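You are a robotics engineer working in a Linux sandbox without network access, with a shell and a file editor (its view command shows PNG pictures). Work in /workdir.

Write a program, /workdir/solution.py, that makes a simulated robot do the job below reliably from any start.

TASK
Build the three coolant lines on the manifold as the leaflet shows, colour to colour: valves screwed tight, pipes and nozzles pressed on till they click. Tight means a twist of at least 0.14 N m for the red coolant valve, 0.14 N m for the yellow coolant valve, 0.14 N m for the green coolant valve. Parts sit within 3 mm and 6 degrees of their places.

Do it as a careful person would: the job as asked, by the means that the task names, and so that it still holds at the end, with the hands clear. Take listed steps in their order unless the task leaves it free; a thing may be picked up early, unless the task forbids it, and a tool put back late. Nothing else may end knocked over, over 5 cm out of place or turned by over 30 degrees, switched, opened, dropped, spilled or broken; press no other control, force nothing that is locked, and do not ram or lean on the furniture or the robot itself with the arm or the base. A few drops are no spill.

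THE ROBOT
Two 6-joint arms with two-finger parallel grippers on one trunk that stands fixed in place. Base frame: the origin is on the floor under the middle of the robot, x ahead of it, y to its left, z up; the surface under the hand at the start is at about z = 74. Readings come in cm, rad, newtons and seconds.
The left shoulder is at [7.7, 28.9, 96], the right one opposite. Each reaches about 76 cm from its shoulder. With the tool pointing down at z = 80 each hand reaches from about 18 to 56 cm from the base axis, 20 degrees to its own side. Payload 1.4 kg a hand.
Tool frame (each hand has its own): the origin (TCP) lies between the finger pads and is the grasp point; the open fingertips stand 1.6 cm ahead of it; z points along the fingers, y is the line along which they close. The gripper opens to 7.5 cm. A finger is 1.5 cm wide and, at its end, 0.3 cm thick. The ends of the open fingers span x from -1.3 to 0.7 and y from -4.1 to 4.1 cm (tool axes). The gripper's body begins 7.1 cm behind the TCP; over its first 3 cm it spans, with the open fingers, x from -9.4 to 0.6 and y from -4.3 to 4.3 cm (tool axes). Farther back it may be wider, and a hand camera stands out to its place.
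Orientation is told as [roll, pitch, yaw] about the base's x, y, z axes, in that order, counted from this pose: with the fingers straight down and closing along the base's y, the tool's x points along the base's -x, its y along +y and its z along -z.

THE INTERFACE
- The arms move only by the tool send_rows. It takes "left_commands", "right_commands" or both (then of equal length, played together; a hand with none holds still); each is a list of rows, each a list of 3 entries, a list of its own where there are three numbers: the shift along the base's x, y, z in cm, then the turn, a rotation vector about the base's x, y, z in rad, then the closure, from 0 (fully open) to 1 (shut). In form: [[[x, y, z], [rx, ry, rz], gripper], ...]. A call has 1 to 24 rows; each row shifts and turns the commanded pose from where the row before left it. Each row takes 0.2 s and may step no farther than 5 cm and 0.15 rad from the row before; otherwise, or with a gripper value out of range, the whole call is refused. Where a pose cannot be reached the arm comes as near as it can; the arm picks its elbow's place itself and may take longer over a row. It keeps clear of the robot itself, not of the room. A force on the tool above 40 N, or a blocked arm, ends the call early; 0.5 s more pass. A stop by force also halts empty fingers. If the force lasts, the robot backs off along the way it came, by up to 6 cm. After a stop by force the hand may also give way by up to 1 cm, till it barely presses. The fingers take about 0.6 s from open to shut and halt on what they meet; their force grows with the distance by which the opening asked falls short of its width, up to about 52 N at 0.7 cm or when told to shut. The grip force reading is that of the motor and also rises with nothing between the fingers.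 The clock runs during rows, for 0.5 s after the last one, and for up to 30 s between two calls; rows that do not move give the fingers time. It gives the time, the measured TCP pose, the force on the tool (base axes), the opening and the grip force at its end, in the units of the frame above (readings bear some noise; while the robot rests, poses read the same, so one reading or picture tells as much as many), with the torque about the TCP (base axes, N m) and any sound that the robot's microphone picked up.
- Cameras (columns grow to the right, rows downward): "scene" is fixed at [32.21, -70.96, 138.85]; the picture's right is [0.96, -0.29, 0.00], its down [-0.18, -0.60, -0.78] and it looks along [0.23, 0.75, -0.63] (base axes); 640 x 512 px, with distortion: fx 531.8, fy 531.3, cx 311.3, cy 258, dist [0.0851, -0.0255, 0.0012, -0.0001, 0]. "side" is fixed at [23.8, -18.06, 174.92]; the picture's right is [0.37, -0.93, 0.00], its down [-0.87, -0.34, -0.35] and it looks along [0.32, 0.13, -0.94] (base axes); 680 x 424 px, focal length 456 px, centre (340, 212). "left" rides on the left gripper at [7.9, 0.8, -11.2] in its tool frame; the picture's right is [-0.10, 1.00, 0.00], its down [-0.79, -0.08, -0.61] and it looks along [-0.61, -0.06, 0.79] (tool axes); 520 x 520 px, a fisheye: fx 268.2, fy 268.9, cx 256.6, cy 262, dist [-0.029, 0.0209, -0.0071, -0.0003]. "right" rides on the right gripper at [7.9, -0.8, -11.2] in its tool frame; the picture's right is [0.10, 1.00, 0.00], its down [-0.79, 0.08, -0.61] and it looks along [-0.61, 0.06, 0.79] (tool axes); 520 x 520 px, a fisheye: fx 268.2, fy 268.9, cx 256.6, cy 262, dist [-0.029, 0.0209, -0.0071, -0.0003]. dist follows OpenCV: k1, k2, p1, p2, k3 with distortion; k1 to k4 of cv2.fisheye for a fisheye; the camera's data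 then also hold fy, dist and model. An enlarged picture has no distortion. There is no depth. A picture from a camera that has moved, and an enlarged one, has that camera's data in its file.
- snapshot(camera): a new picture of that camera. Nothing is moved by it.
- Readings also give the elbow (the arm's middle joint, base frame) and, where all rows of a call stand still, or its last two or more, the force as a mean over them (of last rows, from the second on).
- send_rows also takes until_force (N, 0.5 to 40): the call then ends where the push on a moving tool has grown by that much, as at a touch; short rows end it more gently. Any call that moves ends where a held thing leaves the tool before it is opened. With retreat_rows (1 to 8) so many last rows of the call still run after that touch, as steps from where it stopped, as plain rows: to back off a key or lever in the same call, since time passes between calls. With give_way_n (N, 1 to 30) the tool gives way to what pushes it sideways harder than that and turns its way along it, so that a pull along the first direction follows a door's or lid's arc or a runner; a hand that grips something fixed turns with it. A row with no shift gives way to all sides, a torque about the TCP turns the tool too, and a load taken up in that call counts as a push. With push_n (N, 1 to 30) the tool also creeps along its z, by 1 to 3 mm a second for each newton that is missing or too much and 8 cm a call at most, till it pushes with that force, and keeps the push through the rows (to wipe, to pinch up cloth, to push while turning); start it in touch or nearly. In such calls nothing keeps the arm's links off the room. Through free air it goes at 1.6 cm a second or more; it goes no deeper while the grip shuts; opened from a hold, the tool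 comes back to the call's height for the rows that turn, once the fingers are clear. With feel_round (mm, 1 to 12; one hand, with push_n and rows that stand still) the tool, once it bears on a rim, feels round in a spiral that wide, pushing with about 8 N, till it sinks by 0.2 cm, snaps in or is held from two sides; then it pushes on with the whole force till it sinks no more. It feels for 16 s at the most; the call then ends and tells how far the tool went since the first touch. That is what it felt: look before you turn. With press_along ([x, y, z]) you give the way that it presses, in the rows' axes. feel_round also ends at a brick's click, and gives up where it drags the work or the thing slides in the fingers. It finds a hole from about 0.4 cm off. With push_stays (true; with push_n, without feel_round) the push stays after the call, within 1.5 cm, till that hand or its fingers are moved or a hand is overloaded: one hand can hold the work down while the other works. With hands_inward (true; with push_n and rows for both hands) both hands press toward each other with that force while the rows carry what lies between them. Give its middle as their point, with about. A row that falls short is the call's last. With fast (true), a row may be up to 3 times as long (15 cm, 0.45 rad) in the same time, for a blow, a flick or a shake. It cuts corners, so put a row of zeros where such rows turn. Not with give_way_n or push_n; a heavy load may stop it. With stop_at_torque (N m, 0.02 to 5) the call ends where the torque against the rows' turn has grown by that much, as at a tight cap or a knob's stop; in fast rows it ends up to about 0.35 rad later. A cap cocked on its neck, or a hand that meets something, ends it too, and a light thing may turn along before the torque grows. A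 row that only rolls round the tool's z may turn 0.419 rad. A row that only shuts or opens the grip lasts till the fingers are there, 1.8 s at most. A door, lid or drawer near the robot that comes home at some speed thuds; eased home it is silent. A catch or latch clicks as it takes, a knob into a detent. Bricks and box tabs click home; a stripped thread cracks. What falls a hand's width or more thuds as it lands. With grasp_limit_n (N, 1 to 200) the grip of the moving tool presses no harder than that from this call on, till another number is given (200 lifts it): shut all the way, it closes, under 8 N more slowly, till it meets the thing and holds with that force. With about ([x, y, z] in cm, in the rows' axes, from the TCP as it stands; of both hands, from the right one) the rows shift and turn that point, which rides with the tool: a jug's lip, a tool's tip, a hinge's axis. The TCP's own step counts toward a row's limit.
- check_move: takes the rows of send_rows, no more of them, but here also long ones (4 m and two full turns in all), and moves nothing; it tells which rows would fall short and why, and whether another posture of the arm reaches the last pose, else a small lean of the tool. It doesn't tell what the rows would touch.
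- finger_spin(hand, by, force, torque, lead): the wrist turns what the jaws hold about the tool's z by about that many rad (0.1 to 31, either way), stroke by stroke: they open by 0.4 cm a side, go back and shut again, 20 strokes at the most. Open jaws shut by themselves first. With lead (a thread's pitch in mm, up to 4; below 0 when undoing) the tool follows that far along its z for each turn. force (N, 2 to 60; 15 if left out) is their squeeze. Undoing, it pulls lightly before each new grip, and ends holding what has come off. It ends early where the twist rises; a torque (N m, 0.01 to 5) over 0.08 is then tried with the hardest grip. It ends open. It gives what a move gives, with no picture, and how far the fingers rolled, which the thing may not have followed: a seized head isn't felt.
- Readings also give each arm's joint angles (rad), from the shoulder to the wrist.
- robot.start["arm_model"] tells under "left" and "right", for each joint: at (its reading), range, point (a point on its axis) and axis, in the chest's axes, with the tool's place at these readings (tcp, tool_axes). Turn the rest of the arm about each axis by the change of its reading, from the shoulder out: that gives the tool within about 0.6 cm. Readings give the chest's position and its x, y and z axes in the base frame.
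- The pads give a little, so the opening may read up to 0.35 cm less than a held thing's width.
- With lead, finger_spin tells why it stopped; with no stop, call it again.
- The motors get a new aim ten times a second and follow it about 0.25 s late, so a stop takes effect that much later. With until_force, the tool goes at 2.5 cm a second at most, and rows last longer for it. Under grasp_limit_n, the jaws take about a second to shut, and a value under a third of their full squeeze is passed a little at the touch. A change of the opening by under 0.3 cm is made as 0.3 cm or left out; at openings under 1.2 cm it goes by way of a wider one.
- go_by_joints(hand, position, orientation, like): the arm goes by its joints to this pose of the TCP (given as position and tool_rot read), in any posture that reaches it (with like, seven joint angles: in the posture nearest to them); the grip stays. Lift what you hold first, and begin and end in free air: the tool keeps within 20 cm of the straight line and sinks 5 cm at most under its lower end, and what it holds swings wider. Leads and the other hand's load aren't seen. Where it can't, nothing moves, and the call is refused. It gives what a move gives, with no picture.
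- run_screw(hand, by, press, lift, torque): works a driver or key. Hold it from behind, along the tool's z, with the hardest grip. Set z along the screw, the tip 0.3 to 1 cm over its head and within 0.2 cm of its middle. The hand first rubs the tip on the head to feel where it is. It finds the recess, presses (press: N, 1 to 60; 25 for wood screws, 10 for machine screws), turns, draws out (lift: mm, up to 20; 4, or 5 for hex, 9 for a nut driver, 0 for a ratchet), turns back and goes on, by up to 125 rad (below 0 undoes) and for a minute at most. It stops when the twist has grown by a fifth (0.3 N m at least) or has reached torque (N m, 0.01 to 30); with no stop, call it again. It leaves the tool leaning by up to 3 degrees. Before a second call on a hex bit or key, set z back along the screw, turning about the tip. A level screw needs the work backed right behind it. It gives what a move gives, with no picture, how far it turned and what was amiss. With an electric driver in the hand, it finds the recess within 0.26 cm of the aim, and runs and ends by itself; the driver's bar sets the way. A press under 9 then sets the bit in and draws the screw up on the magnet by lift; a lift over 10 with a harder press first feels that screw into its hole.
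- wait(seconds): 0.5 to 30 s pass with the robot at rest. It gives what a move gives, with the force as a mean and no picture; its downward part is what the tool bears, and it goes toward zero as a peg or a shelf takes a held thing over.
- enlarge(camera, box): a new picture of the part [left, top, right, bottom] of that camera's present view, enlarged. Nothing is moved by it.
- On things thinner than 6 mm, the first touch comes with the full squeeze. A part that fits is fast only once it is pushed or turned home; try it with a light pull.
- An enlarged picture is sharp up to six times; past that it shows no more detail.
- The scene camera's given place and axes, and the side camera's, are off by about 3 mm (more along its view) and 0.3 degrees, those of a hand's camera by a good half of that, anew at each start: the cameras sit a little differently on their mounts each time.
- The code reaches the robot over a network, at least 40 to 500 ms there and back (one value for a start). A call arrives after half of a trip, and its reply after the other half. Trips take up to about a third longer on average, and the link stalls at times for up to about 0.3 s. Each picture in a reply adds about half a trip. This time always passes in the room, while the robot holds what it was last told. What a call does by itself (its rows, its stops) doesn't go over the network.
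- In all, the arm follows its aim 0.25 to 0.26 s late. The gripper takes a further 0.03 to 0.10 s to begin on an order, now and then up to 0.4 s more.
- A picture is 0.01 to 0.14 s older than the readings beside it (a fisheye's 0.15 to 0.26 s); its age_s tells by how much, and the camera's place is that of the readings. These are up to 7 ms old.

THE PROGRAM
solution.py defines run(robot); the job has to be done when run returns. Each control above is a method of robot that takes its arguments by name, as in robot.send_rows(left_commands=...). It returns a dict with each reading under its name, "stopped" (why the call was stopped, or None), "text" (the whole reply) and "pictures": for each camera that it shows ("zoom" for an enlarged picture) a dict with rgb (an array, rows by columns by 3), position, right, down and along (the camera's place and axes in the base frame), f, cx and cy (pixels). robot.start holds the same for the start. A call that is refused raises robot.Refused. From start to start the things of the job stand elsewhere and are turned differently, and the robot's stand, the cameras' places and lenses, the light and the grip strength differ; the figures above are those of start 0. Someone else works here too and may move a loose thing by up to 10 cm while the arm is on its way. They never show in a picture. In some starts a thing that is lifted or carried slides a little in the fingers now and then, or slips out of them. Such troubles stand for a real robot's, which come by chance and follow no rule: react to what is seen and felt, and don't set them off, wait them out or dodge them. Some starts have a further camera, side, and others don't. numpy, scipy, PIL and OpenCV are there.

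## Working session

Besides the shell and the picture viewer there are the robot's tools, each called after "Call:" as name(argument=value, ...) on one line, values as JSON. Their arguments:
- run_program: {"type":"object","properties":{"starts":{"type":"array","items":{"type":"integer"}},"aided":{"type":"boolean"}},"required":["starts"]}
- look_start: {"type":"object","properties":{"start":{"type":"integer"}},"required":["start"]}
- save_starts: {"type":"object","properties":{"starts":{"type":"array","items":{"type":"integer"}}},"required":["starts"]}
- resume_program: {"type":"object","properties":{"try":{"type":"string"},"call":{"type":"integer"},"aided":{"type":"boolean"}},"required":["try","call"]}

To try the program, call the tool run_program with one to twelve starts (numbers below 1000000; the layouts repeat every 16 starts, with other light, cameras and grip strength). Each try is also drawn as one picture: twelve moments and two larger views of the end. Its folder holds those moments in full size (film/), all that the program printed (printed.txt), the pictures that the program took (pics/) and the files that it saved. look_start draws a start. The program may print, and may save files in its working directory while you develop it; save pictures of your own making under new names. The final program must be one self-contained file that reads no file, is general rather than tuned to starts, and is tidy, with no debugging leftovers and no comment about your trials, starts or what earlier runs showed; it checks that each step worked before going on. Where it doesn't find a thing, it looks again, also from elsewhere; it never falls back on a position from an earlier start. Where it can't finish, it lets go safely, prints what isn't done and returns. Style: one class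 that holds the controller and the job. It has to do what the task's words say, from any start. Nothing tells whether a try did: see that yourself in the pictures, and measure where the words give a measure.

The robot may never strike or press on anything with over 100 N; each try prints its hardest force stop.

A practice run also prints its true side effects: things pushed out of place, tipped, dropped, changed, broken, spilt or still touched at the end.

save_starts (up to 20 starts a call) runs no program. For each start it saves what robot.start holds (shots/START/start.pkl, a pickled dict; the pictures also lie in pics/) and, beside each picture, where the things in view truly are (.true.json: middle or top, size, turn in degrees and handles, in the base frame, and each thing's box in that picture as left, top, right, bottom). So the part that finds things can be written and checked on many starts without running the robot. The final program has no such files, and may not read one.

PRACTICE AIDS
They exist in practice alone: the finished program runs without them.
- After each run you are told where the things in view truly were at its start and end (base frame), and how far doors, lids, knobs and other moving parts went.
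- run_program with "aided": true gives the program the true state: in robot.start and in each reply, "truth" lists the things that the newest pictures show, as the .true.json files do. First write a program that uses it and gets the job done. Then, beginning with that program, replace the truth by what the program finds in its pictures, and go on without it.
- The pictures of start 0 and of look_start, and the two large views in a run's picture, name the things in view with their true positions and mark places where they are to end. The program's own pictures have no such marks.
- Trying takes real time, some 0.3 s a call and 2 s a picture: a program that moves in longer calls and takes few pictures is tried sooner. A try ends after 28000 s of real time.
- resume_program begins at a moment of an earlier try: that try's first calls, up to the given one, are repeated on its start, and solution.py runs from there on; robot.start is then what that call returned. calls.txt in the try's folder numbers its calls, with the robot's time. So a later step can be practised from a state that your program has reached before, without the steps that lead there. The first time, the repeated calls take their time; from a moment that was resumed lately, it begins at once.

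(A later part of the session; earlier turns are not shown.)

```bash
cd /workdir/dev/src; sed -n 260,500p f_job.py
```

```text
        links, pivot = chain(arm.root, arm.joints), arm.hand[:3, 3]
        spread = hand_spread(arm.errors, arm.joints, links) * 2 + spread_of(0.06, 0.15 * DEG)
        hand, own = Record(frame=arm.hand), [view for view in views if view.camera == arm.name]
        whole = freedom([hand] + own + [arm.held] * bool(arm.held), spread, pivot)
        slack = [freedom([view], spread_of(0.07, 0.04 * DEG), view.frame[:3, 3])
                 for view in views if view.camera != arm.name]
        doubt = np.sqrt(np.trace(spread[3:, 3:]))
        for rough in (doubt > 1.2 * DEG, True):
            if rough:
                twist = np.r_[0, 0, 0, rough_turn(own[0], self.known_parts(), np.clip(3 * doubt, 0.06, 0.16))]
                for thing in whole.things:
                    thing.frame = moved(thing.frame, twist, own[0].frame[:3, 3])
            adjust(views, [FIXED, *bodies], [whole, *freedoms, *slack], self.known_parts(), 1.0 if rough else reach)
            if rough or own[0].share > 0.35 or FIXED.share > 0.6:
                break
        sure = own[0].share > 0.35 and (FIXED.found > 25 and FIXED.share > 0.4
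                                        or any(body.share > 0.55 and not body.holder for body in bodies))
        if sure:
            information = np.linalg.inv(whole.left) - np.linalg.inv(spread)
            noise = np.linalg.inv(information + np.linalg.inv(spread_of(10, 1)))
            seen = noise @ np.linalg.solve(whole.left, twist_between(arm.hand, hand.frame))
            learn_error(arm.errors, arm.joints, links, twist_between(links.tool, arm.hand) + seen,
                        noise + spread_of(0.03, 0.05 * DEG))
        if arm.held:
            arm.grip = inverse(hand.frame) @ arm.held.frame
        arm.hand = hand_at(arm, arm.joints)
        if arm.held:
            arm.held.frame = arm.hand @ arm.grip
        return sure, hand.frame

    def find_bench(self):
        """Finds the manifold and fits the fixed cameras to it. Tells whether it was found."""
        views = [self.picture(camera) for camera in self.fixed_cameras]
        score, bench = max((find_ports(view, (45, 0), 55, TABLE_HEIGHT + PORT_HEIGHT, np.arange(-80, 81, 2) * DEG)
                            for view in views), key=lambda result: result[0])
        if score < 0.1:
            return False
        self.place_robot(inverse(bench))
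        for view in views:
            view.frame = self.lenses[view.camera].frame = inverse(bench) @ view.frame
        return True

    def fit_fixed_cameras(self):
        """Fits the fixed cameras, and the arms' bases along with them, to the fixtures."""
        views = [self.picture(camera) for camera in self.fixed_cameras]
        robot = Record(frame=inverse(self.bench))
        whole = freedom([robot] + views, spread_of([1, 1, 0.05], [1e-4, 1e-4, 2 * DEG]), np.zeros(3))
        mounts = [freedom([view], spread_of(0.4, 0.35 * DEG), view.frame[:3, 3]) for view in views]
        for view, mount in zip(views, mounts):
            mount.twist[3:] = rough_turn(view, [], 2.5 * DEG)
            view.frame = moved(view.frame, mount.twist)
        adjust(views, [FIXED], [whole] + mounts, [], 0.7)
        for view, mount in zip(views[:], mounts):
            self.lenses[view.camera].frame = view.frame
            close = self.close_views([view.camera], 2 * Z, 14)
            for things in (views, whole.things, mount.things):
                things += close
        adjust(views, [FIXED], [whole] + mounts, [], 0.3)
        for view in views:
            self.lenses[view.camera].frame = view.frame
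        self.place_robot(robot.frame)
        self.leaflet = find_leaflet(views[:len(mounts)])[1]

    def place_robot(self, frame):
        self.bench = inverse(frame)
        for arm in self.arms.values():
            arm.root = frame @ arm.base
            arm.hand = hand_at(arm, arm.joints)

    def park(self, arm):
        """Takes the arm to where it hides least of the table and is out of the other's way."""
        if arm.rest is None:
            outward = np.sign(arm.base[1, 3]) * np.arange(-30, 111, 10) * DEG
            choices = np.array([[azimuth, 0.05, 1.75, 1.25, 0, 0] for azimuth in outward])
            balls = self.arm_balls(arm, choices)
            table = np.array(list(product(range(-24, 22, 4), range(-44, 45, 4), [1])))
            costs = 3 * np.abs(outward) + 2 * np.maximum(45 - length(hand_at(arm, choices)[:, :2, 3]), 0)
            for camera in self.fixed_cameras:
                costs += [hidden_by(each, self.lenses[camera].frame[:3, 3], table).sum() for each in balls]
            arm.rest = choices[np.argmin(costs + 1000 * (self.room(arm, balls) < 2))]
        return np.abs(arm.joints - arm.rest).max() < 0.1 or self.travel(arm, arm.rest)

    def take_turn(self, arm):
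        """Gets the other arm out of this one's way."""
        for other in self.arms.values():
            if other is not arm:
                self.park(other)

    def look_from(self, arm, point, distance=28.0, novelty=0.0):
        """Takes the hand's camera to a steep view of the point; with novelty, to a posture unlike
        those that it has been seen in. Tells whether it got there."""
        bearing = np.arctan2(*carry(inverse(arm.root), point)[1::-1])
        joints = self.random.uniform([bearing - 0.6, -0.3, 0.7, -0.6, -0.7, -1.6],
                                     [bearing + 0.6, 1.3, 2.3, 1.4, 0.7, 1.6], (6000, 6))
        hands = chain(arm.root, joints).tool
        eyes = hands @ arm.mount
        ways = point - eyes[:, :3, 3]
        costs = (4 * angle_between(ways, eyes[:, :3, 2] - 0.15 * eyes[:, :3, 1]) + 2 * angle_between(ways, -Z)
                 + np.abs(length(ways) - distance) / 8 + 0.3 * length(joints - arm.joints)
                 + 9 * (hands[:, 2, 3] < 12))
        if novelty and len(arm.errors.joints):
            costs -= novelty * np.min(length((joints[:, None] - arm.errors.joints) * [2, 2, 2, 1.5, 1.5, 0.7]), 1)
        best = joints[np.argsort(costs)[:60]]
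        return any(self.travel(arm, goal) for goal in best[self.arm_room(arm, best) > 2.5][:3])

    def calibrate(self, arm):
        """Looks at the manifold from several postures to learn where the hand truly is."""
        self.take_turn(arm)
        for _ in range(8):
            if len(arm.errors.joints) >= 3:
                return True
            if self.look_from(arm, self.random.uniform(-4, 4) * Y, 28, 1.5):
                self.measure(arm, [self.picture(arm.name)])
        return False

    def weigh_for(self, view, colour, others, border=0.1):
        """Weighs the view for this colour, leaving out prints and what the other parts account for."""
        unknown = self.printed_areas(view)
        for part in others:
            if part.colour == colour or part.frame[2, 2] > 0.8:
                unknown |= silhouette(view, part, border)
        weigh(view, colour, unknown)

    def loose_parts(self, colour):
        return [part for part in self.parts
                if part.colour == colour and not (part.mounted or part.holder or part.in_port)]

    def recognise(self, views, point, wanted):
        """Names and places the loose parts that the views show near the point: the wanted ones,
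        which are of one colour, and those of that colour that were last seen there."""
        colour = wanted[0].colour
        loose = [part for part in self.loose_parts(colour) if among(part, wanted) or
                 part.frame is not None and length(middle(part) - point) < 7]
        others, trials, tried = self.known_parts(*loose), [], []
        while loose:
            for view in views:
                self.weigh_for(view, colour, others)
            for view in views:
                for pixel in stains(view, 0.5):
                    spot = at_height(view, pixel, 1.5)
                    if length(spot - point) < 6 and all(seen is not view or length(spot - other) > 0.3 for seen, other in tried):
                        tried.append((view, spot))
                        trials += [(part, fitted(views, part, frame, others))
                                   for part in loose for frame in likely_poses(view, part, pixel)]
            part, best = max(trials, key=lambda trial: trial[1].score, default=(None, None))
            if not trials or best.score < 0.55:
                break
            part.frame, part.score = best.frame, best.score
            others, loose = others + [best], [other for other in loose if other is not part]
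            trials = [trial for trial in trials
                      if trial[0] is not part and gap_to_part(part_balls_at(trial[1]), best) > -0.5]

    def close_views(self, cameras, point, radius):
        return list(filter(None, [self.picture(camera, point, radius) for camera in cameras]))

    def missing(self, view, part):
        """Whether the part's place is unknown or the view shows that it is no longer there."""
        if part.frame is None:
            return True
        self.weigh_for(view, part.colour, self.known_parts(part))
        return likeness(view, part)[0] < -0.15 and in_sight(view, project(view, middle(part)))

    def search(self, camera):
        """Seeks the missing parts: enlarges each patch of their colours in the camera's view that
        no known part accounts for."""
        view = self.picture(camera)
        if camera in self.arms:
            self.measure(self.arms[camera], [view])
        cameras = [camera] + [other for other in self.fixed_cameras if other != camera]
        self.search_upright(cameras, [(part, peg) for part in self.parts if part.kind == 'pipe' for peg in RACK_PEGS])
        self.search_upright(cameras, [(part, self.seat(part) + 0.3 * Z) for part in self.parts if self.due(part)])
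        for colour in PORTS:
            visited = []
            for _ in range(6):
                wanted = [part for part in self.loose_parts(colour) if self.missing(view, part)]
                self.weigh_for(view, colour, self.known_parts(), 0.5)
                points = [at_height(view, pixel, 1.5) for pixel in stains(view, 0.4)]
                points = [point for point in points if all(length(point - other) > 3 for other in visited)]
                if not wanted or not points:
                    break
                visited.append(points[0])
                self.recognise(self.close_views(cameras, points[0], 10), points[0], wanted)

    def search_upright(self, cameras, choices):
        """Tries pairs of a part and a spot that it may stand on, and places the unknown parts that
        do, the likeliest first."""
        choices = [(part, spot) for part, spot in choices if part.frame is None]
        views = choices and self.close_views(cameras, np.mean([spot for _, spot in choices], 0) + 4 * Z, 13)
        while views and choices:
            others, trials = self.known_parts(), []
            for part, spot in choices:
                for view in views:
                    self.weigh_for(view, part.colour, others)
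                trials.append(fitted(views, part, pose(place=spot), others))
            best = int(np.argmax([trial.score for trial in trials]))
            if trials[best].score < 0.55:
                return
            part, taken = choices[best]
            part.frame, part.score = trials[best].frame, trials[best].score
            part.in_port = part.kind == 'valve'
            choices = [(other, spot) for other, spot in choices if other is not part and length(spot - taken) > 1]

    def search_table(self):
        for camera in self.fixed_cameras:
            self.search(camera)

    def survey(self, wanted):
        """Seeks the wanted parts, by the fixed cameras and then by the hands'. Tells whether all
        are found."""
        for arm in self.arms.values():
            self.park(arm)
        self.search_table()
        for x, y in ((6, 12), (6, -12), (8, 34), (8, -34), (-16, 22), (-16, -22), (-12, 45), (-12, -45), (-18, 0)):
            if all(part.frame is not None for part in wanted):
                return True
            point = np.array([x, y, 0.0])
            arm = min(self.arms.values(), key=lambda arm: length(arm.root[:3, 3] - point))
            self.take_turn(arm)
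            if self.look_from(arm, point, 34):
                self.search(arm.name)
        return all(part.frame is not None for part in wanted)

    def prepare(self):
        """Finds the manifold, with the arms swung aside if need be, then the hands and the parts."""
        for swings in range(4):
            if self.find_bench():
                break
            ensure(swings < 3, 'the manifold was not found')
            for arm in self.arms.values():
                self.send(arm, [arm.aim + np.sign(arm.base[1, 3]) * 0.75 * np.eye(6)[0]])
        for arm in self.arms.values():
            self.park(arm)
        self.fit_fixed_cameras()
        self.search_table()
        for arm in self.arms.values():
            ensure(self.calibrate(arm), f'the {arm.name} camera does not find the manifold')
        self.survey(self.parts)
```

```bash
cd /workdir/dev/src; sed -n 1,250p g_job.py
```

```text
    # ------------------------------------------------------------ planning

    def part(self, colour, kind):
        return next(part for part in self.parts if (part.colour, part.kind) == (colour, kind))

    def support(self, part):
        """The part that this one is pressed on; None for a valve."""
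        return self.part(part.colour, KINDS[KINDS.index(part.kind) - 1]) if part.kind != 'valve' else None

    def due(self, part):
        """Whether what the part goes on is ready for it."""
        return not part.mounted and (part.kind == 'valve' or self.support(part).mounted)

    def seat(self, part):
        """Where the part's foot belongs."""
        below = self.support(part)
        if below is None:
            return PORTS[part.colour] - THREAD_LENGTH * Z
        if not below.mounted:
            return self.seat(below) + (below.shape.length - SOCKET_DEPTH) * Z
        return carry(below.frame, (below.shape.length - SOCKET_DEPTH) * Z)

    @contextmanager
    def foreseeing(self, part):
        """Counts the parts that come before this one as standing in their places already."""
        turn_of = list(SHAPES).index((part.colour, part.kind))
        self.foreseen = [placed(other, pose(place=self.seat(other))) for other in self.parts[:turn_of] if not other.mounted]
        try:
            yield
        finally:
            self.foreseen = []

    def posture_costs(self, arm, hands, openings, *skipped):
        """For each pose of the hand, a cost that grows as joints near their limits or the arm nears
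        things; infinite where it can't be."""
        costs = np.full(len(hands), np.inf)
        near = leeway(solve_joints(arm.root, hands)) > -0.15
        if near.any():
            joints = joints_for(arm, hands[near])
            free = leeway(joints)
            balls = self.arm_balls(arm, joints, np.broadcast_to(openings, len(hands))[near], hands[near])
            gaps = self.room(arm, balls, *skipped)
            costs[near] = np.where((free > 0.03) & (gaps > 0.15),
                                   5 * np.maximum(0.3 - free, 0) + 6 * np.maximum(0.55 - gaps, 0)
                                   + 0.5 * np.maximum(1.2 - gaps, 0), np.inf)
        return costs

    def mounting_poses(self, arm, part, grip, width):
        """The part's seated poses, turned clockwise all round, and their costs with this grip."""
        seats = pose(spin(Z, np.arange(0, -360, -10) * DEG), self.seat(part))
        hands = seats @ grip
        costs = np.maximum(self.posture_costs(arm, hands, width + 1.5, part),
                           self.posture_costs(arm, shifted(hands, 3.5 * Z), width + 1.5, part))
        return seats, costs + 0.8 * np.abs(solve_joints(arm.root, hands)[:, 5])

    def mounting_costs(self, arm, part):
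        """The stations and slants of the grips that the arm can mount the part with, and their costs."""
        stations, slants = MOUNTING_GRIPS[part.kind]
        costs = {(station, slant): 0.25 * (i + j) + self.mounting_poses(
            arm, part, grip_across(station, slant * DEG, 0.5, 0.0), 2.6)[1].min()
                 for i, station in enumerate(stations) for j, slant in enumerate(slants)}
        return {key: cost for key, cost in costs.items() if cost < np.inf}

    def plan_pick(self, arm, part, grips, near=None):
        """The best way for the arm to take the part with one of these grips, if there is any; given
        a pose of the hand, grips near it are preferred."""
        hands, plans = part.frame @ grips.poses, []
        ways = -hands[:, :3, 2] if part.frame[2, 2] > 0.8 else np.tile(Z, (len(hands), 1))
        detours = 0 if near is None else length((hands - near).reshape(-1, 16) * np.tile([1, 1, 1, 0.2], 4))
        for spare, extra in ((1.8, 0), (0.9, 0.8)):
            openings = np.minimum(grips.widths + spare, FULL_OPENING)
            costs = grips.costs + extra + detours + self.posture_costs(arm, hands, openings)
            plans += [Record(arm=arm, hand=hands[i], way=ways[i], opening=openings[i], width=grips.widths[i],
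                             doubt=grips.doubts[i], cost=costs[i]) for i in np.argsort(costs)[:40] if costs[i] < np.inf]
        for plan in sorted(plans, key=lambda plan: plan.cost):
            approach = shifted(plan.hand, np.outer((1, 2, 3.5, 5.5), plan.way))
            if (self.posture_costs(arm, approach, plan.opening).max() < np.inf
                    and self.posture_costs(arm, plan.hand[None], plan.width, part)[0] < np.inf):
                return plan
        return None

    def best_pick(self, part, grips_for, arms):
        """The best plan of any of these arms. It keeps the function that gives an arm's grips."""
        plans = [self.plan_pick(arm, part, grips_for(arm)) for arm in arms]
        plan = min(filter(None, plans), key=lambda plan: plan.cost, default=None)
        if plan:
            plan.grips_for = grips_for
        return plan

    def plan_mounting_pick(self, part):
        with self.foreseeing(part):
            costs = {name: self.mounting_costs(arm, part) for name, arm in self.arms.items()}
            return self.best_pick(part, lambda arm: mounting_grips(part, costs[arm.name]),
                                  [arm for name, arm in self.arms.items() if costs[name]])

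    def plan_moving_pick(self, part):
        return self.best_pick(part, lambda arm: moving_grips(part), self.arms.values())

    def plan_rake(self, arm, part):
        """The best way to draw the part with the shut fingers to more room or within reach."""
        ways, centre = circle(1, 0, 24), middle(part)
        trails = part_balls_at(part) + np.pad(ways[:, None] * np.arange(5)[:, None], ((0, 0), (0, 0), (0, 1)))[:, :, None]
        gaps = self.room(arm, trails, part, floor=False)
        far = np.maximum(length((trails[..., :2].mean(2) - arm.root[:2, 3])), 58)
        gains = np.where(gaps.min(1) > np.minimum(gaps[:, 0], 0.3) - 0.15,
                         gaps[:, -1] - gaps[:, 0] + 2 * (far[:, 0] - far[:, -1]), 0)
        picks = self.random.choice(np.argsort(-gains)[:7], 30000)
        lean, aside, roll, behind, beside = self.random.uniform(
            [0, -0.9, -2, 0.5, -3], [1.3, 0.9, 2, 2 + part.shape.length / 2, 3], (len(picks), 5)).T
        tips = centre - ways[picks] * behind[:, None] + np.cross(Z, ways[picks]) * beside[:, None]
        bearing = np.arctan2(*(centre - arm.root[:3, 3])[1::-1])
        rotations = spin(Z, bearing + aside) @ spin(Y, np.pi - lean) @ spin(Z, roll)
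        hands = pose(rotations, tips + 3 * Z - rotations @ FINGERTIP)
        kept = np.flatnonzero((gains[picks] > 0.5) & (leeway(solve_joints(arm.root, shifted(hands, -3 * Z))) > 0))[:2000]
        if not len(kept):
            return None
        hands, ways, gains = hands[kept], ways[picks[kept]], gains[picks[kept]]
        for _ in range(6):
            balls = carry_balls(hands, hand_balls(0))
            hands[:, 2, 3] -= np.minimum(gap_to_part(balls, part), np.min(balls[..., 2] - balls[..., 3], 1) - 0.3)
        balls = carry_balls(shifted(hands, 1.5 * ways), hand_balls(0))
        depths = balls[..., 3] - part_distance(part, balls[..., :3].reshape(-1, 3)).reshape(len(balls), -1)
        bites, touch = depths.max(1), balls[np.arange(len(balls)), depths.argmax(1), :3]
        costs = (self.posture_costs(arm, hands, 0, part) - 8 * np.minimum(bites, 0.8) - 0.6 * gains
                 + 1.2 * np.abs(np.cross(touch - centre, ways)[:, 2]))
        for i in np.argsort(costs)[:60]:
            path = shifted(hands[i], np.array([2 * ways[i], 4 * ways[i], 2 * Z, 5 * Z]))
            if costs[i] < np.inf and bites[i] > 0.15 and self.posture_costs(arm, path, 0, part).max() < np.inf:
                return Record(arm=arm, hand=hands[i], way=ways[i], cost=costs[i], bite=bites[i])
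        return None

    def free_places(self, arm, part):
        """Poses in which the part could lie on free table, and what each costs the arm that takes
        it from there to mount it."""
        radius = max(3.5, part.shape.length / 2)
        spots = np.array(list(product(range(-30, 19, 3), range(-45, 46, 3), [radius])))
        spots = spots[np.abs(length(spots[:, :2] - arm.root[:2, 3]) - 40) < 12]
        gaps = self.room(arm, np.c_[spots, spots[:, 2]][:, None], floor=False)
        spots, gaps = spots[gaps > 1.2], gaps[gaps > 1.2]
        headings = lying(part, np.arange(0, 360, 15) * DEG)
        places = centred(part, headings, spots[:, None] * [1, 1, 0] + part.shape.height * Z).reshape(-1, 4, 4)
        costs = np.full(len(places), 12.0)
        for other in self.arms.values():
            for (station, slant), cost in self.mounting_costs(other, part).items():
                joints = solve_joints(other.root, places @ grip_across(station, slant * DEG, 0.5, 0.0))
                costs = np.minimum(costs, cost + 12 * np.maximum(0.45 - leeway(joints), 0) + 0.4 * np.abs(joints[:, 5]))
        return places, costs + np.repeat(1.5 * (3 - gaps), len(headings))

    def plan_put_down(self, arm, height):
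        """Poses of the hand that lay the held part this high over the table, best first."""
        part, grip = arm.held, inverse(arm.grip)
        places, costs = self.free_places(arm, part)
        vertices, hands, totals = np.vstack([solid for _, solid in part.shape.solids]), [], []
        for tilt in np.arange(-45, 46, 15) * DEG:
            rolled = places @ pose(spin(Z, tilt - np.arctan2(grip[1, 2], grip[0, 2])))
            lever = rolled[0, 2, 1] * (part.kind == 'valve')
            hands.append(shifted(rolled, (height - carry(rolled[0], vertices)[:, 2].min()) * Z) @ grip)
            totals.append(costs + abs(tilt) + 2 * abs(lever) + 3 * (lever < -0.45))
        hands, totals = np.concatenate(hands), np.concatenate(totals)
        totals += 12 * np.maximum(0.35 - leeway(solve_joints(arm.root, hands)), 0)
        best = np.argsort(totals)[:600]
        totals = totals[best] + np.maximum(*(self.posture_costs(arm, shifted(hands[best], rise * Z), arm.opening + 1.5)
                                             for rise in (0.25, 5)))
        return hands[best[np.argsort(totals)[:np.sum(totals < np.inf)]]]

    # ------------------------------------------------------------ picking and putting down

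    def go_to(self, arm, hand):
        ensure(self.travel(arm, joints_for(arm, hand)), 'the arm found no free way')

    def check_place(self, arm, part):
        """Finds the part anew from close by. Gives how far it lies from where it was expected."""
        point, others, radius = middle(part), self.known_parts(part), part.shape.length / 2 + 3.5
        expected, fixed = part.frame, self.close_views(self.fixed_cameras, point, radius)
        self.measure(arm, [self.picture(arm.name)] + fixed, [part],
                     [freedom([part], spread_of([0.3, 0.3, 0.15], 4 * DEG), point)], 1.0)
        views = self.close_views([arm.name], point, radius) + fixed
        for view in views:
            self.weigh_for(view, part.colour, others)
        trial = max((fitted(views, part, frame, others) for frame in (expected, part.frame)),
                    key=lambda trial: trial.score)
        part.frame, part.score = None, 0.55
        if trial.score < 0.68 and trial.share < 0.7:
            self.recognise(views, point, [part])
            self.search_upright([arm.name] + self.fixed_cameras, [(part, expected[:3, 3])] * int(expected[2, 2] > 0.9))
        if trial.score > part.score - 0.05 or part.frame is None and trial.share > 0.6:
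            part.frame, part.score = trial.frame, trial.score
        ensure(part.frame is not None, 'it is no longer where it was seen')
        return middle(part) - point

    def pick(self, part, plan):
        """Takes the part and lifts it. The plan is made anew after each look. Gives the arm."""
        arm, grips_for = plan.arm, plan.grips_for
        self.take_turn(arm)
        self.set_jaws(arm, plan.opening)
        self.go_to(arm, shifted(plan.hand, 5.5 * plan.way))
        for height in (5.5, 3.0):
            self.glide(arm, shifted(plan.hand, height * plan.way), free=True)
            ensure(length(self.check_place(arm, part)) < 3, 'it has been moved')
            plan = self.plan_pick(arm, part, grips_for(arm), plan.hand)
            ensure(plan, 'it can not be gripped as it lies')
            twist = twist_between(arm.hand, shifted(plan.hand, height * plan.way))
            if length(twist[3:]) > 0.3 or length(twist[:3]) > 2:
                self.go_to(arm, shifted(plan.hand, 5.5 * plan.way))
        self.set_jaws(arm, plan.opening)
        self.settle(arm, shifted(plan.hand, 2.6 * plan.way), 0.15)
        for height in (0.5, 0, 0):
            self.glide(arm, shifted(plan.hand, height * plan.way), 0.7)
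        self.set_jaws(arm, 0)
        if abs(arm.opening + 0.15 - plan.width) > 0.9 + plan.doubt or arm.opening < 0.4:
            self.set_jaws(arm, plan.opening)
            self.glide(arm, shifted(arm.hand, 5.5 * plan.way))
            ensure(False, 'the fingers missed it')
        arm.held, part.holder, arm.grip = part, arm.name, inverse(plan.hand) @ part.frame
        self.glide(arm, shifted(arm.hand, 4 * Z), 1.0)
        self.measure_grip(arm, 1.0)
        return arm

    def measure_grip(self, arm, doubt, support=None):
        """Measures how the part lies in the fingers, with this much (cm) doubt; if it isn't found
        so, it is sought as far as it may have slid."""
        part, results = arm.held, []
        point = middle(part) if part.kind != 'pipe' else carry(part.frame, 3 * Z)
        for sought in (False, True):
            views = [self.picture(arm.name)] + self.close_views([arm.name] + self.fixed_cameras, point, 7)
            if sought:
                frames, scores, doubt = arm.hand @ SLIDES @ arm.grip, -0.03 * length((SLIDES - np.eye(4)).reshape(-1, 16)), 1
                for view in views[:1] + [view for view in views if view.camera != arm.name]:
                    view = shrunk(view, min(1, 10 / pixels_per_cm(view, point)))
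                    self.weigh_for(view, part.colour, self.known_parts(part))
                    scores += [likeness(view, placed(part, frame))[0] for frame in frames]
                part.frame = frames[scores.argmax()]
            axes = block_diag(arm.hand[:3, :3], arm.hand[:3, :3])
            spread = axes @ spread_of(doubt * np.array([0.35, 0.2, 0.35]), doubt * np.array([4, 8, 4]) * DEG) @ axes.T
            freedoms = [freedom([part], spread, arm.hand[:3, 3])]
            if support is not None:
                freedoms.append(freedom([support], spread_of(0.02, 0.3 * DEG), support.frame[:3, 3]))
            self.measure(arm, views, [part] + [support] * bool(support), freedoms, 0.3 + 0.4 * doubt)
            results.append((part.share, arm.grip))
            if part.share > 0.48:
                break
        share, arm.grip = max(results, key=lambda result: result[0])
        part.frame = arm.hand @ arm.grip
        ensure(share > 0.28, 'it has shifted in the fingers')

    def let_go(self, arm, way):
        """Opens the fingers and draws the hand back this way."""
        part, arm.held, part.holder = arm.held, None, None
        self.set_jaws(arm, arm.opening + 1.6)
```

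```bash
cd /workdir/dev/src; sed -n 250,500p g_job.py; cat ../tail.py
```

```text
        self.set_jaws(arm, arm.opening + 1.6)
        self.glide(arm, shifted(arm.hand, way), 1.0)

    def put_down(self, arm):
        """Lays the held part where it can best be taken for mounting."""
        for height in (0.1, 1.2, 3):
            hands, costs = self.plan_put_down(arm, height)[:160:20], []
            for hand in hands:
                plan = self.plan_mounting_pick(placed(arm.held, shifted(hand, (0.1 - height) * Z) @ arm.grip))
                costs.append(plan.cost if plan else 9)
                if costs[-1] < 2:
                    break
            for hand in hands[np.argsort(costs, kind='stable')]:
                if self.travel(arm, joints_for(arm, shifted(hand, 4 * Z))):
                    part = arm.held
                    self.glide(arm, shifted(hand, 0.7 * Z), 0.7, free=True)
                    self.glide(arm, hand, 0.7)
                    self.let_go(arm, 5 * Z)
                    part.frame = shifted(part.frame, (0.1 - height) * Z)
                    return
        ensure(False, 'no place was found to lay it')

    def rake(self, part):
        """Draws the part a few cm over the table with the shut fingertips."""
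        plan = min(filter(None, (self.plan_rake(arm, part) for arm in self.arms.values())),
                   key=lambda plan: plan.cost, default=None)
        ensure(plan, 'no hand can get at it')
        arm = plan.arm
        self.take_turn(arm)
        self.set_jaws(arm, 0)
        self.go_to(arm, shifted(plan.hand, 5 * Z))
        self.glide(arm, shifted(plan.hand, 3 * Z), free=True)
        shift = self.check_place(arm, part)
        if length(shift) < 1:
            start = shifted(plan.hand, shift)
            self.settle(arm, shifted(start, 1.2 * Z), 0.2)
            self.glide(arm, start, 0.4)
            self.follow(arm, shifted(start, np.outer(np.r_[0, 0, 0:5.1:0.4], plan.way)), force=-1.5 * Z)
            self.glide(arm, shifted(start, 5 * plan.way + 5 * Z), 1.0)
            part.frame = shifted(part.frame, 3 * plan.way)
            self.check_place(arm, part)

    # ------------------------------------------------------------ mounting

    def insert(self, arm, seat, mouth, rest):
        """Lowers the held part toward its seated pose, past the mouth (of the port or over the
        ball) at this height above it and down to where it comes to rest."""
        part, support = arm.held, self.support(arm.held)
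        self.go_to(arm, shifted(seat, (mouth + 2.5) * Z) @ inverse(arm.grip))
        self.measure_grip(arm, 0.8, support)
        for _ in range(6):
            self.settle(arm, shifted(seat, (mouth + 1.0) * Z) @ inverse(arm.grip), 0.25)
            self.measure_grip(arm, 0.4, support)
            for _ in range(4):
                self.glide(arm, shifted(seat, (mouth + 0.5) * Z) @ inverse(arm.grip))
                if length((part.frame - seat)[:2, 3]) < 0.1:
                    break
            self.glide(arm, shifted(seat, rest * Z) @ inverse(arm.grip), 0.3)
            self.glide(arm, shifted(seat, (rest - 0.2) * Z) @ inverse(arm.grip), 0.3)
            if (part.frame - seat)[2, 3] < mouth - 0.25:
                return
        ensure(False, 'it does not go into its place')

    def push(self, arm, force):
        """Pushes the held part down with this force for a moment."""
        lead = lead_for(chain(arm.root, arm.joints), -force * Z, arm.held.frame[:3, 3])
        self.send(arm, arm.aim + np.outer([0.3, 0.55, 0.8, 1, 1, 1, 0.5, 0, 0], lead))

    def press_on(self, arm):
        """Presses the held pipe or nozzle on its ball till it clicks."""
        part = arm.held
        seats, costs = self.mounting_poses(arm, part, inverse(arm.grip), arm.opening)
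        ensure(costs.min() < np.inf, 'it can not be mounted with this grip')
        seat, self.clicked = seats[costs.argmin()], False
        self.insert(arm, seat, SOCKET_DEPTH, 0.25)
        for force in (18, 23, 28):
            if not self.clicked:
                self.push(arm, force)
            self.glide(arm, seat @ inverse(arm.grip))
            if self.clicked:
                part.frame, part.mounted = seat, True
                return self.let_go(arm, -5 * arm.hand[:3, 2])
            self.measure_grip(arm, 0.6, self.support(part))
        ensure(False, 'it did not click')

    def start_thread(self, arm):
        """Sets the held valve into its port and gives it a first turn."""
        valve = arm.held
        seats, costs = self.mounting_poses(arm, valve, inverse(arm.grip), arm.opening)
        seats = seats[longest_run(costs < costs.min() + 1.2)]
        ensure(len(seats) > 2, 'it can not be mounted with this grip')
        self.insert(arm, seats[0], THREAD_LENGTH, THREAD_LEFT)
        self.follow(arm, shifted(seats, THREAD_LEFT * Z) @ inverse(arm.grip), force=-5 * Z)
        self.glide(arm, shifted(seats[-1], THREAD_LEFT * Z) @ inverse(arm.grip))
        valve.frame = shifted(seats[-1], THREAD_LEFT * Z)
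        self.let_go(arm, 5 * Z)
        valve.in_port = True

    def look_at_valve(self, arm, valve):
        """Measures how deep the valve is in its port and where its lever points."""
        views = self.close_views([arm.name] + self.fixed_cameras, middle(valve), 7)
        find_lever(views, valve)
        spread = spread_of([1e-3, 1e-3, 0.15], [1e-4, 1e-4, 5 * DEG])
        self.measure(arm, views, [valve], [freedom([valve], spread, valve.frame[:3, 3])], 0.4)

    def plan_sweep(self, arm, valve):
        """Poses of the hand round the valve's body, along the longest clockwise turn that it can make."""
        sweeps = []
        for lean in (30, 20, 40, 10, 50, 0):
            hands = pose(spin(Z, np.arange(0, -360, -5) * DEG), self.seat(valve)) @ grip_across(3.6, lean * DEG, 0.3, 0.0)
            sweeps.append(hands[longest_run(self.posture_costs(arm, hands, SWEEP_OPENING, valve) < 0.8)])
        return max(sweeps, key=len)

    def tighten(self, valve):
        """Screws the valve in, stroke by stroke, till it withstands the full twist."""
        sweep, arm = max(((self.plan_sweep(arm, valve), arm) for arm in self.arms.values()), key=lambda way: len(way[0]))
        ensure(len(sweep) > 20, 'no hand has room to turn it')
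        self.take_turn(arm)
        self.set_jaws(arm, SWEEP_OPENING)
        self.go_to(arm, shifted(sweep[0], 5 * Z))
        self.look_at_valve(arm, valve)
        if valve.share < 0.4:
            valve.frame, valve.in_port = None, False
        ensure(valve.in_port, 'it does not stand in its port')
        for _ in range(24):
            hands = shifted(sweep, valve.frame[:3, 3] - self.seat(valve))
            lever_sides = np.abs(hands[:-5, :3, 1] @ valve.frame[:3, 1])
            first = np.argmax(lever_sides <= max(np.sin(25 * DEG), lever_sides.min()))
            self.follow(arm, hands[np.linspace(0, first, first // 2 + 2).astype(int)])
            self.settle(arm, hands[first], 0.2)
            self.set_jaws(arm, 0)
            ensure(1.2 < arm.opening < 3.6, 'the fingers missed it')
            held = inverse(arm.hand) @ valve.frame
            stopped = not self.follow(arm, hands[first + 1:], stop_at_torque=TWIST)
            turned = twist_between(valve.frame, arm.hand @ held)[3:]
            valve.frame = valve.frame @ pose(spin(Z, turned[2]))
            valve.mounted = stopped and self.withstands_twist(arm, valve)
            self.set_jaws(arm, SWEEP_OPENING)
            if valve.mounted:
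                self.glide(arm, shifted(arm.hand, 5 * Z))
                self.look_at_valve(arm, valve)
                valve.mounted = valve.frame[2, 3] - self.seat(valve)[2] < 0.12
                return ensure(valve.mounted, 'it is stuck above its seat')
            now = np.argmax(hands[:, :3, 1] @ arm.hand[:3, 1])
            self.follow(arm, hands[np.linspace(now, 0, now // 2 + 2).astype(int)], free=True)
            self.look_at_valve(arm, valve)
        ensure(False, 'it does not get tight')

    def withstands_twist(self, arm, valve):
        """Twists the gripped valve on a little at a time. Tells whether it took the full twist."""
        start, axis, twist = arm.hand, valve.frame[:3, 3], 0
        for angle in np.arange(3, 16, 3) * DEG:
            self.follow(arm, [moved(start, np.r_[0, 0, 0, -angle * Z], axis)])
            self.send(arm, [arm.aim] * 3)
            twist = arm.load[5] + np.cross(arm.hand[:3, 3] - axis, arm.load[:3])[2] / 100
            if twist > TWIST:
                break
        self.send(arm, [arm.motors + arm.sag])
        return twist > TWIST

    # ------------------------------------------------------------ the whole job

    def remoteness(self, part):
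        return np.inf if part.frame is None else min(length(middle(part) - arm.root[:3, 3]) for arm in self.arms.values())

    def relocate(self, part):
        """Lays the part in a handier place; where it can't be gripped, a neighbour is cleared away
        or it is drawn free."""
        part.moves += 1
        plan = self.plan_moving_pick(part)
        if plan and not (plan.cost > 4 and part.misses % 2):
            return self.put_down(self.pick(part, plan))
        for other in self.known_parts(part):
            if not (other.mounted or other.in_port) and gap_to_part(part_balls_at(part), other) < 2:
                plan = self.plan_moving_pick(other)
                if plan:
                    return self.put_down(self.pick(other, plan))
        return self.rake(part)

    def handy_pick(self, part):
        """Finds the part and moves it till it can be taken for mounting. Gives the plan for that."""
        for _ in range(7):
            self.search_table()
            ensure(part.frame is not None or self.survey([part]), 'it was not found')
            plan = None if part.in_port else self.plan_mounting_pick(part)
            if part.in_port or plan and plan.cost < 3 + part.moves - part.misses % 2:
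                part.handy = True
                return plan
            self.relocate(part)
        ensure(False, 'it could not be laid handily')

    def mount(self, part):
        plan = None if part.in_port else self.handy_pick(part)
        if plan:
            (self.start_thread if part.kind == 'valve' else self.press_on)(self.pick(part, plan))
        if part.in_port:
            self.tighten(part)

    def clear_hands(self):
        """Lays down what a hand still holds, lets go of what is fast and parks both arms."""
        for arm in self.arms.values():
            for _ in range(3):
                with suppress(RuntimeError):
                    if arm.held:
                        self.glide(arm, shifted(arm.hand, 3 * Z))
                        self.put_down(arm)
            if arm.closure == 1 and arm.opening > 0.5 and not arm.held:
                self.set_jaws(arm, SWEEP_OPENING)
        for arm in self.arms.values():
            for _ in range(2):
                if not self.park(arm):
                    self.glide(arm, shifted(arm.hand, 5 * Z))

    def attempt(self, step, part):
        """Takes a step with the part. After trouble, it tells of it and clears the hands."""
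        try:
            step(part)
        except Exception as trouble:
            print(f'The {part.colour} {part.kind}: {trouble}.')
            part.misses += 1
            self.clear_hands()

    def build(self):
        try:
            self.prepare()
            for part in sorted(self.parts, key=self.remoteness) * 3:
                if not part.handy:
                    self.attempt(self.handy_pick, part)
            for kind in KINDS:
                for part in self.parts * 5:
                    if part.kind == kind and self.due(part):
                        self.attempt(self.mount, part)
            self.clear_hands()
        except Exception as trouble:
            print(f'Stopped: {trouble}.')
        for part in self.parts:
            if not part.mounted:
                print(f'Not done: the {part.colour} {part.kind} is not mounted.')


def run(robot):
    CoolantLines(robot).build()
```

```bash
cd /workdir/dev; cat dbg.py x20.py x23.py x24.py; cat vat.py mo.py; ls ../runs/030_start9 | head -30
```

```text
import pickle, time, traceback, os
np.set_printoptions(precision=2, suppress=True, linewidth=200)
LOG = open('log.txt', 'w')
NOW = [0]
MAX_TROUBLES = [99]
def log(*a):
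    print('%6.1f' % NOW[0], *a, file=LOG, flush=True)
SHOT = [0]
def shot(view, job, tag, bodies=None):
    im = np.ascontiguousarray(np.uint8(view.image[:, :, ::-1]))
    edge = cv2.dilate(view.hidden, np.ones((3, 3))) > view.hidden
    im[edge] = (255, 0, 255)
    parts = job.known_parts()
    for P, _, _ in outlines_in(view, [FIXED] + parts, parts):
        if len(P):
            for u in project(view, P): cv2.circle(im, tuple(int(x) for x in np.rint(u)), 0, (255, 255, 0), -1)
    SHOT[0] += 1
    cv2.imwrite('v%04d_%03d_%s_%s.jpg' % (NOW[0], SHOT[0], view.camera, tag), im, [1, 88])
def tw(t): return np.r_[t[:3], t[3:] / DEG]
def pp(part):
    if part.frame is None: return '%s %s ?' % (part.colour, part.kind)
    u = part.frame[:3, 2]
    return '%s %s %s head %.0f slope %.0f sc %.2f' % (part.colour, part.kind, middle(part), np.arctan2(u[1], u[0]) / DEG, np.arcsin(np.clip(u[2], -1, 1)) / DEG, part.score)
class Spy:
    def __init__(s, robot): s.r = robot; s.start = robot.start; s.Refused = robot.Refused; s.n = 0
    def __getattr__(s, k):
        f = getattr(s.r, k)
        def g(**kw):
            r = f(**kw); s.n += 1
            NOW[0] = r.get('time_s', NOW[0])
            extra = [l for l in r['text'].split('\n') if l and not l.startswith(('left_', 'right_', 'time_s', 'chest', 'right joints', 'left joints', 'stops so far'))]
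            if k not in ('snapshot', 'enlarge') and (r.get('stopped') or extra): log('  call', s.n, k, 'STOP' if r.get('stopped') else '', r.get('stopped') or '', extra)
            return r
        return g
class Dbg(CoolantLines):
    def measure(self, arm, views, *a, **k):
        before = arm.hand; r = super().measure(arm, views, *a, **k)
        log('measure', arm.name, [v.camera for v in views], r[0], 'fix', FIXED.found, round(FIXED.share, 2), 'own %.2f' % views[0].share, 'hand', tw(twist_between(before, r[1])), [(b.colour, b.kind, b.found, round(b.share, 2)) for b in (a[0] if a else k.get('bodies', ()))])
        for v in views: shot(v, self, 'm')
        return r
    def recognise(self, views, point, wanted):
        colour = wanted[0].colour; t = time.process_time(); old = [p.frame for p in self.parts]; r = super().recognise(views, point, wanted)
        log('recognise', [v.camera for v in views], colour, [p.kind for p in wanted], point, [pp(p) for p, o in zip(self.parts, old) if p.frame is not o], '%.1fs' % (time.process_time() - t))
        for view in views: shot(view, self, colour)
        return r
    def search_upright(self, *a):
        old = [p.frame for p in self.parts]; super().search_upright(*a)
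        new = [pp(p) for p, o in zip(self.parts, old) if p.frame is not o]
        if new: log('upright', new)
    def pick(self, part, plan):
        log('PICK', pp(part), pl(plan, part)); r = super().pick(part, plan); log('picked', r.opening); return r
    def plan_pick(self, arm, part, grips, near=None):
        r = super().plan_pick(arm, part, grips, near)
        if near is not None: log('replan', pl(r, part))
        return r
    def put_down(self, arm):
        part = arm.held; super().put_down(arm); log('PUT', pp(part))
    def rake(self, part):
        log('RAKE', pp(part)); super().rake(part); log('raked', pp(part))
    def plan_rake(self, a, p):
        q = super().plan_rake(a, p)
        if q: log('rake plan', a.name, 'cost %.1f bite %.2f' % (q.cost, q.bite), 'way', q.way[:2], 'tip', carry(q.hand, FINGERTIP) - middle(p) * [1, 1, 0], 'lean %.0f' % (np.arccos(-q.hand[2, 2]) / DEG), np.rint(joints_for(a, q.hand) / DEG))
        return q
    def insert(self, arm, seat, *a):
        part = arm.held; log('INSERT', part.colour, part.kind, np.rint(joints_for(arm, seat @ inverse(arm.grip)) / DEG))
        self.seat_now = seat; super().insert(arm, seat, *a); log('inserted', (part.frame - seat)[:3, 3], arm.load)
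    def glide(self, arm, goal, step=1.5, **k):
        r = super().glide(arm, goal, step, **k)
        if step == 0.3 and arm.held: log('down', (arm.held.frame - self.seat_now)[:3, 3], arm.load[:3])
        return r
    def push(self, arm, force):
        super().push(arm, force); log('push', force, self.clicked, arm.held.frame[:3, 3] - self.seat(arm.held))
    def look_at_valve(self, arm, valve):
        before = valve.frame; super().look_at_valve(arm, valve)
        log('valve', valve.colour, 'up %.2f' % (valve.frame[2, 3] - self.seat(valve)[2]), 'lever %.0f' % (np.arctan2(valve.frame[1, 1], valve.frame[0, 1]) / DEG), 'off %.0f' % (twist_between(before, valve.frame)[5] / DEG), 'share %.2f' % valve.share)
    def withstands_twist(self, arm, valve):
        r = super().withstands_twist(arm, valve); log('twist', r, arm.opening); return r
    def attempt(self, step, part):
        self.steps = getattr(self, 'steps', 0) + 1
        if step.__name__ == 'mount' or not hasattr(self, 'saved_at') or self.robot.n > self.saved_at + 12: self.save('%02d' % self.steps); self.saved_at = self.robot.n
        log('STEP', self.steps, step.__name__, pp(part), 'cpu %.0f' % time.process_time())
        def logged(part):
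            try: step(part)
            except Exception as e:
                log('TROUBLE', part.colour, part.kind, repr(e) if isinstance(e, RuntimeError) else traceback.format_exc()); raise
        super().attempt(logged, part)
        if sum(p.misses for p in self.parts) >= MAX_TROUBLES[0]: raise RuntimeError('too many troubles')
    def check_place(self, arm, part):
        r = super().check_place(arm, part); log('check_place', r, pp(part)); return r
    def settle(self, arm, goal, *a, **k):
        n = self.robot.n; r = super().settle(arm, goal, *a, **k); log('settle', r, self.robot.n - n, tw(twist_between(arm.hand, goal)), 'sag', arm.sag / DEG); return r
    def measure_grip(self, arm, *a, **k):
        r = super().measure_grip(arm, *a, **k); g = arm.grip
        log('grip', 'open', arm.opening, 'foot', g[:3, 3], 'slant %.1f skew %.1f' % (np.arctan2(-g[0, 2], -g[2, 2]) / DEG, np.arcsin(g[1, 2]) / DEG), 'foot at', arm.held.frame[:3, 3], 'tilt', arm.held.frame[:2, 2] / DEG); return r
    def route(self, arm, goal):
        t = time.process_time(); r = super().route(arm, goal)
        if r is None or time.process_time() - t > 1: log('route', arm.name, r and len(r), '%.1fs' % (time.process_time() - t), self.arm_room(arm, np.array([arm.joints, goal])))
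        return r
    def save(self, tag):
        d = {k: v for k, v in vars(self).items() if k != 'robot'}
        d['lenses'] = {k: Record(**{**vars(v), 'image': None}) for k, v in self.lenses.items()}
        d['parts'] = self.parts; shapes = [p.shape for p in self.parts]
        for p in self.parts: p.shape = None
        pickle.dump(d, open('state_%s.pkl' % tag, 'wb')); log('SAVED', tag, 'at call', self.robot.n)
        for p, s in zip(self.parts, shapes): p.shape = s
    @classmethod
    def load(cls, robot, path):
        self = cls.__new__(cls); vars(self).update(pickle.load(open(path, 'rb'))); self.robot = robot
        for p in self.parts: p.shape = SHAPES[p.colour, p.kind]
        for a in self.arms.values(): a.sag = getattr(a, 'sag', np.zeros(6)); a.adrift = True
        self.moving = True
        return self
def guarded(f):
    def run(robot):
        try: f(Spy(robot))
        except Exception: log(traceback.format_exc()); print(traceback.format_exc()[-150:])
    return run
def pl(plan, part):
    if not plan: return None
    g = inverse(plan.hand) @ part.frame
    return '%s cost %.1f open %.1f w %.1f foot %s slant %.0f lean %.0f q %s' % (plan.arm.name, plan.cost, plan.opening, plan.width, g[:3, 3], np.arctan2(-g[0, 2], -g[2, 2]) / DEG, np.arccos(-plan.hand[2, 2]) / DEG, np.rint(joints_for(plan.arm, plan.hand) / DEG))
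@guarded
def run(robot):
    MAX_TROUBLES[0] = 6
    job = Dbg(robot); job.build(); log('END cpu', time.process_time())
class V(Dbg):
    on = False
    def send(self, arm, aims, *a, **k):
        r = super().send(arm, aims, *a, **k)
        if self.on: log('s', len(aims), 'aim', np.rint(arm.aim / DEG), 'lead', (arm.aim - arm.motors) / DEG, 'F', arm.load[:3], np.rint(np.array(r[arm.name + '_joint angles']) / DEG))
        self.reply = r
        return r
    def insert(self, *a):
        super().insert(*a); self.on = True
    def tighten(self, valve):
        arm = self.arms['right']
        def hyst():
            q = arm.aim.copy(); out = []
            for s in (1, -1):
                for d in (-s * 2, 0): CoolantLines.send(self, arm, np.array([q + d * DEG] * 2))
                out.append(arm.aim - arm.motors)
            log('centre', np.mean(out, 0) / DEG, 'half', (out[0] - out[1]) / 2 / DEG)
        self.glide(arm, shifted(arm.hand, 5 * Z)); hyst()
        r = self.reply = self.robot.wait(seconds=0.5); log(NOW[0])
        r2 = self.robot.go_by_joints(hand='right', position=r['right_position'], orientation=r['right_tool_rot'], like=r['right_joint angles'])
        log(r2['text'][:900]); arm.command = self.tool_reading(r, 'right'); self.read(r2); log('after', (arm.aim - arm.motors) / DEG); hyst()
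@guarded
def run(robot):
    job = V.load(robot, '/workdir/runs/028_start1/state_11.pkl'); job.mount(job.part('red', 'valve'))
class V(Dbg):
    def mount(self, part): pass
@guarded
def run(robot):
    MAX_TROUBLES[0] = 6
    import builtins; p = builtins.print
    globals()['print'] = lambda *a, **k: None if str(a[0]).startswith('Not done') else p(*a, **k)
    job = V(robot); job.build(); log('END cpu', time.process_time()); print('unhandy', [(p.colour, p.kind) for p in job.parts if not p.handy])
# vat.py run time : names of the overlay pictures of the log lines at that time (old numbering)
import sys,re,glob
run,t=sys.argv[1],sys.argv[2]; n=0
new=sorted(glob.glob(f'/workdir/runs/{run}/v{int(float(t)):04d}_[0-9]*.jpg'))
if new: print(*new); sys.exit()
for l in open(f'/workdir/runs/{run}/log.txt'):
    w=l.split()
    if len(w)>1 and w[1] in('measure','recognise'):
        k=len(re.findall(r"'(?:left|right|side|scene)'",l[:l.index(']')]))
        if w[0]==t: print(*[glob.glob(f'/workdir/runs/{run}/v{i:03d}_*.jpg')[0] for i in range(n+1,n+k+1)],end=' ')
        n+=k
import sys,cv2,numpy as np,glob
# mo.py cols width files... -> dev/a.png
cols,w=int(sys.argv[1]),int(sys.argv[2]); ims=[]
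for f in sys.argv[3:]:
    im=cv2.imread(f); k=w/im.shape[1]; im=cv2.resize(im,None,fx=k,fy=k,interpolation=cv2.INTER_AREA if k<1 else cv2.INTER_LINEAR)[:,:w]
    cv2.putText(im,f.split('/')[-2][-10:]+'/'+f.split('/')[-1][:-4] if '/' in f else f[:-4],(3,14),0,.45,(0,255,255),1); ims.append(im)
rows=[]
for i in range(0,len(ims),cols):
    r=ims[i:i+cols]; h=max(x.shape[0] for x in r)
    r=[cv2.copyMakeBorder(x,0,h-x.shape[0],0,w-x.shape[1],0) for x in r]; r+=[0*r[0]]*(cols-len(r)); rows.append(np.hstack(r))
cv2.imwrite('/workdir/dev/a.png',np.vstack(rows))
calls.txt
film
film.png
log.txt
pics
printed.txt
solution.py
state_01.pkl
state_02.pkl
state_05.pkl
state_06.pkl
state_07.pkl
state_08.pkl
state_09.pkl
state_10.pkl
state_12.pkl
state_13.pkl
state_14.pkl
state_15.pkl
state_16.pkl
state_17.pkl
state_18.pkl
state_19.pkl
state_20.pkl
state_21.pkl
state_22.pkl
state_23.pkl
state_24.pkl
state_25.pkl
state_26.pkl
```

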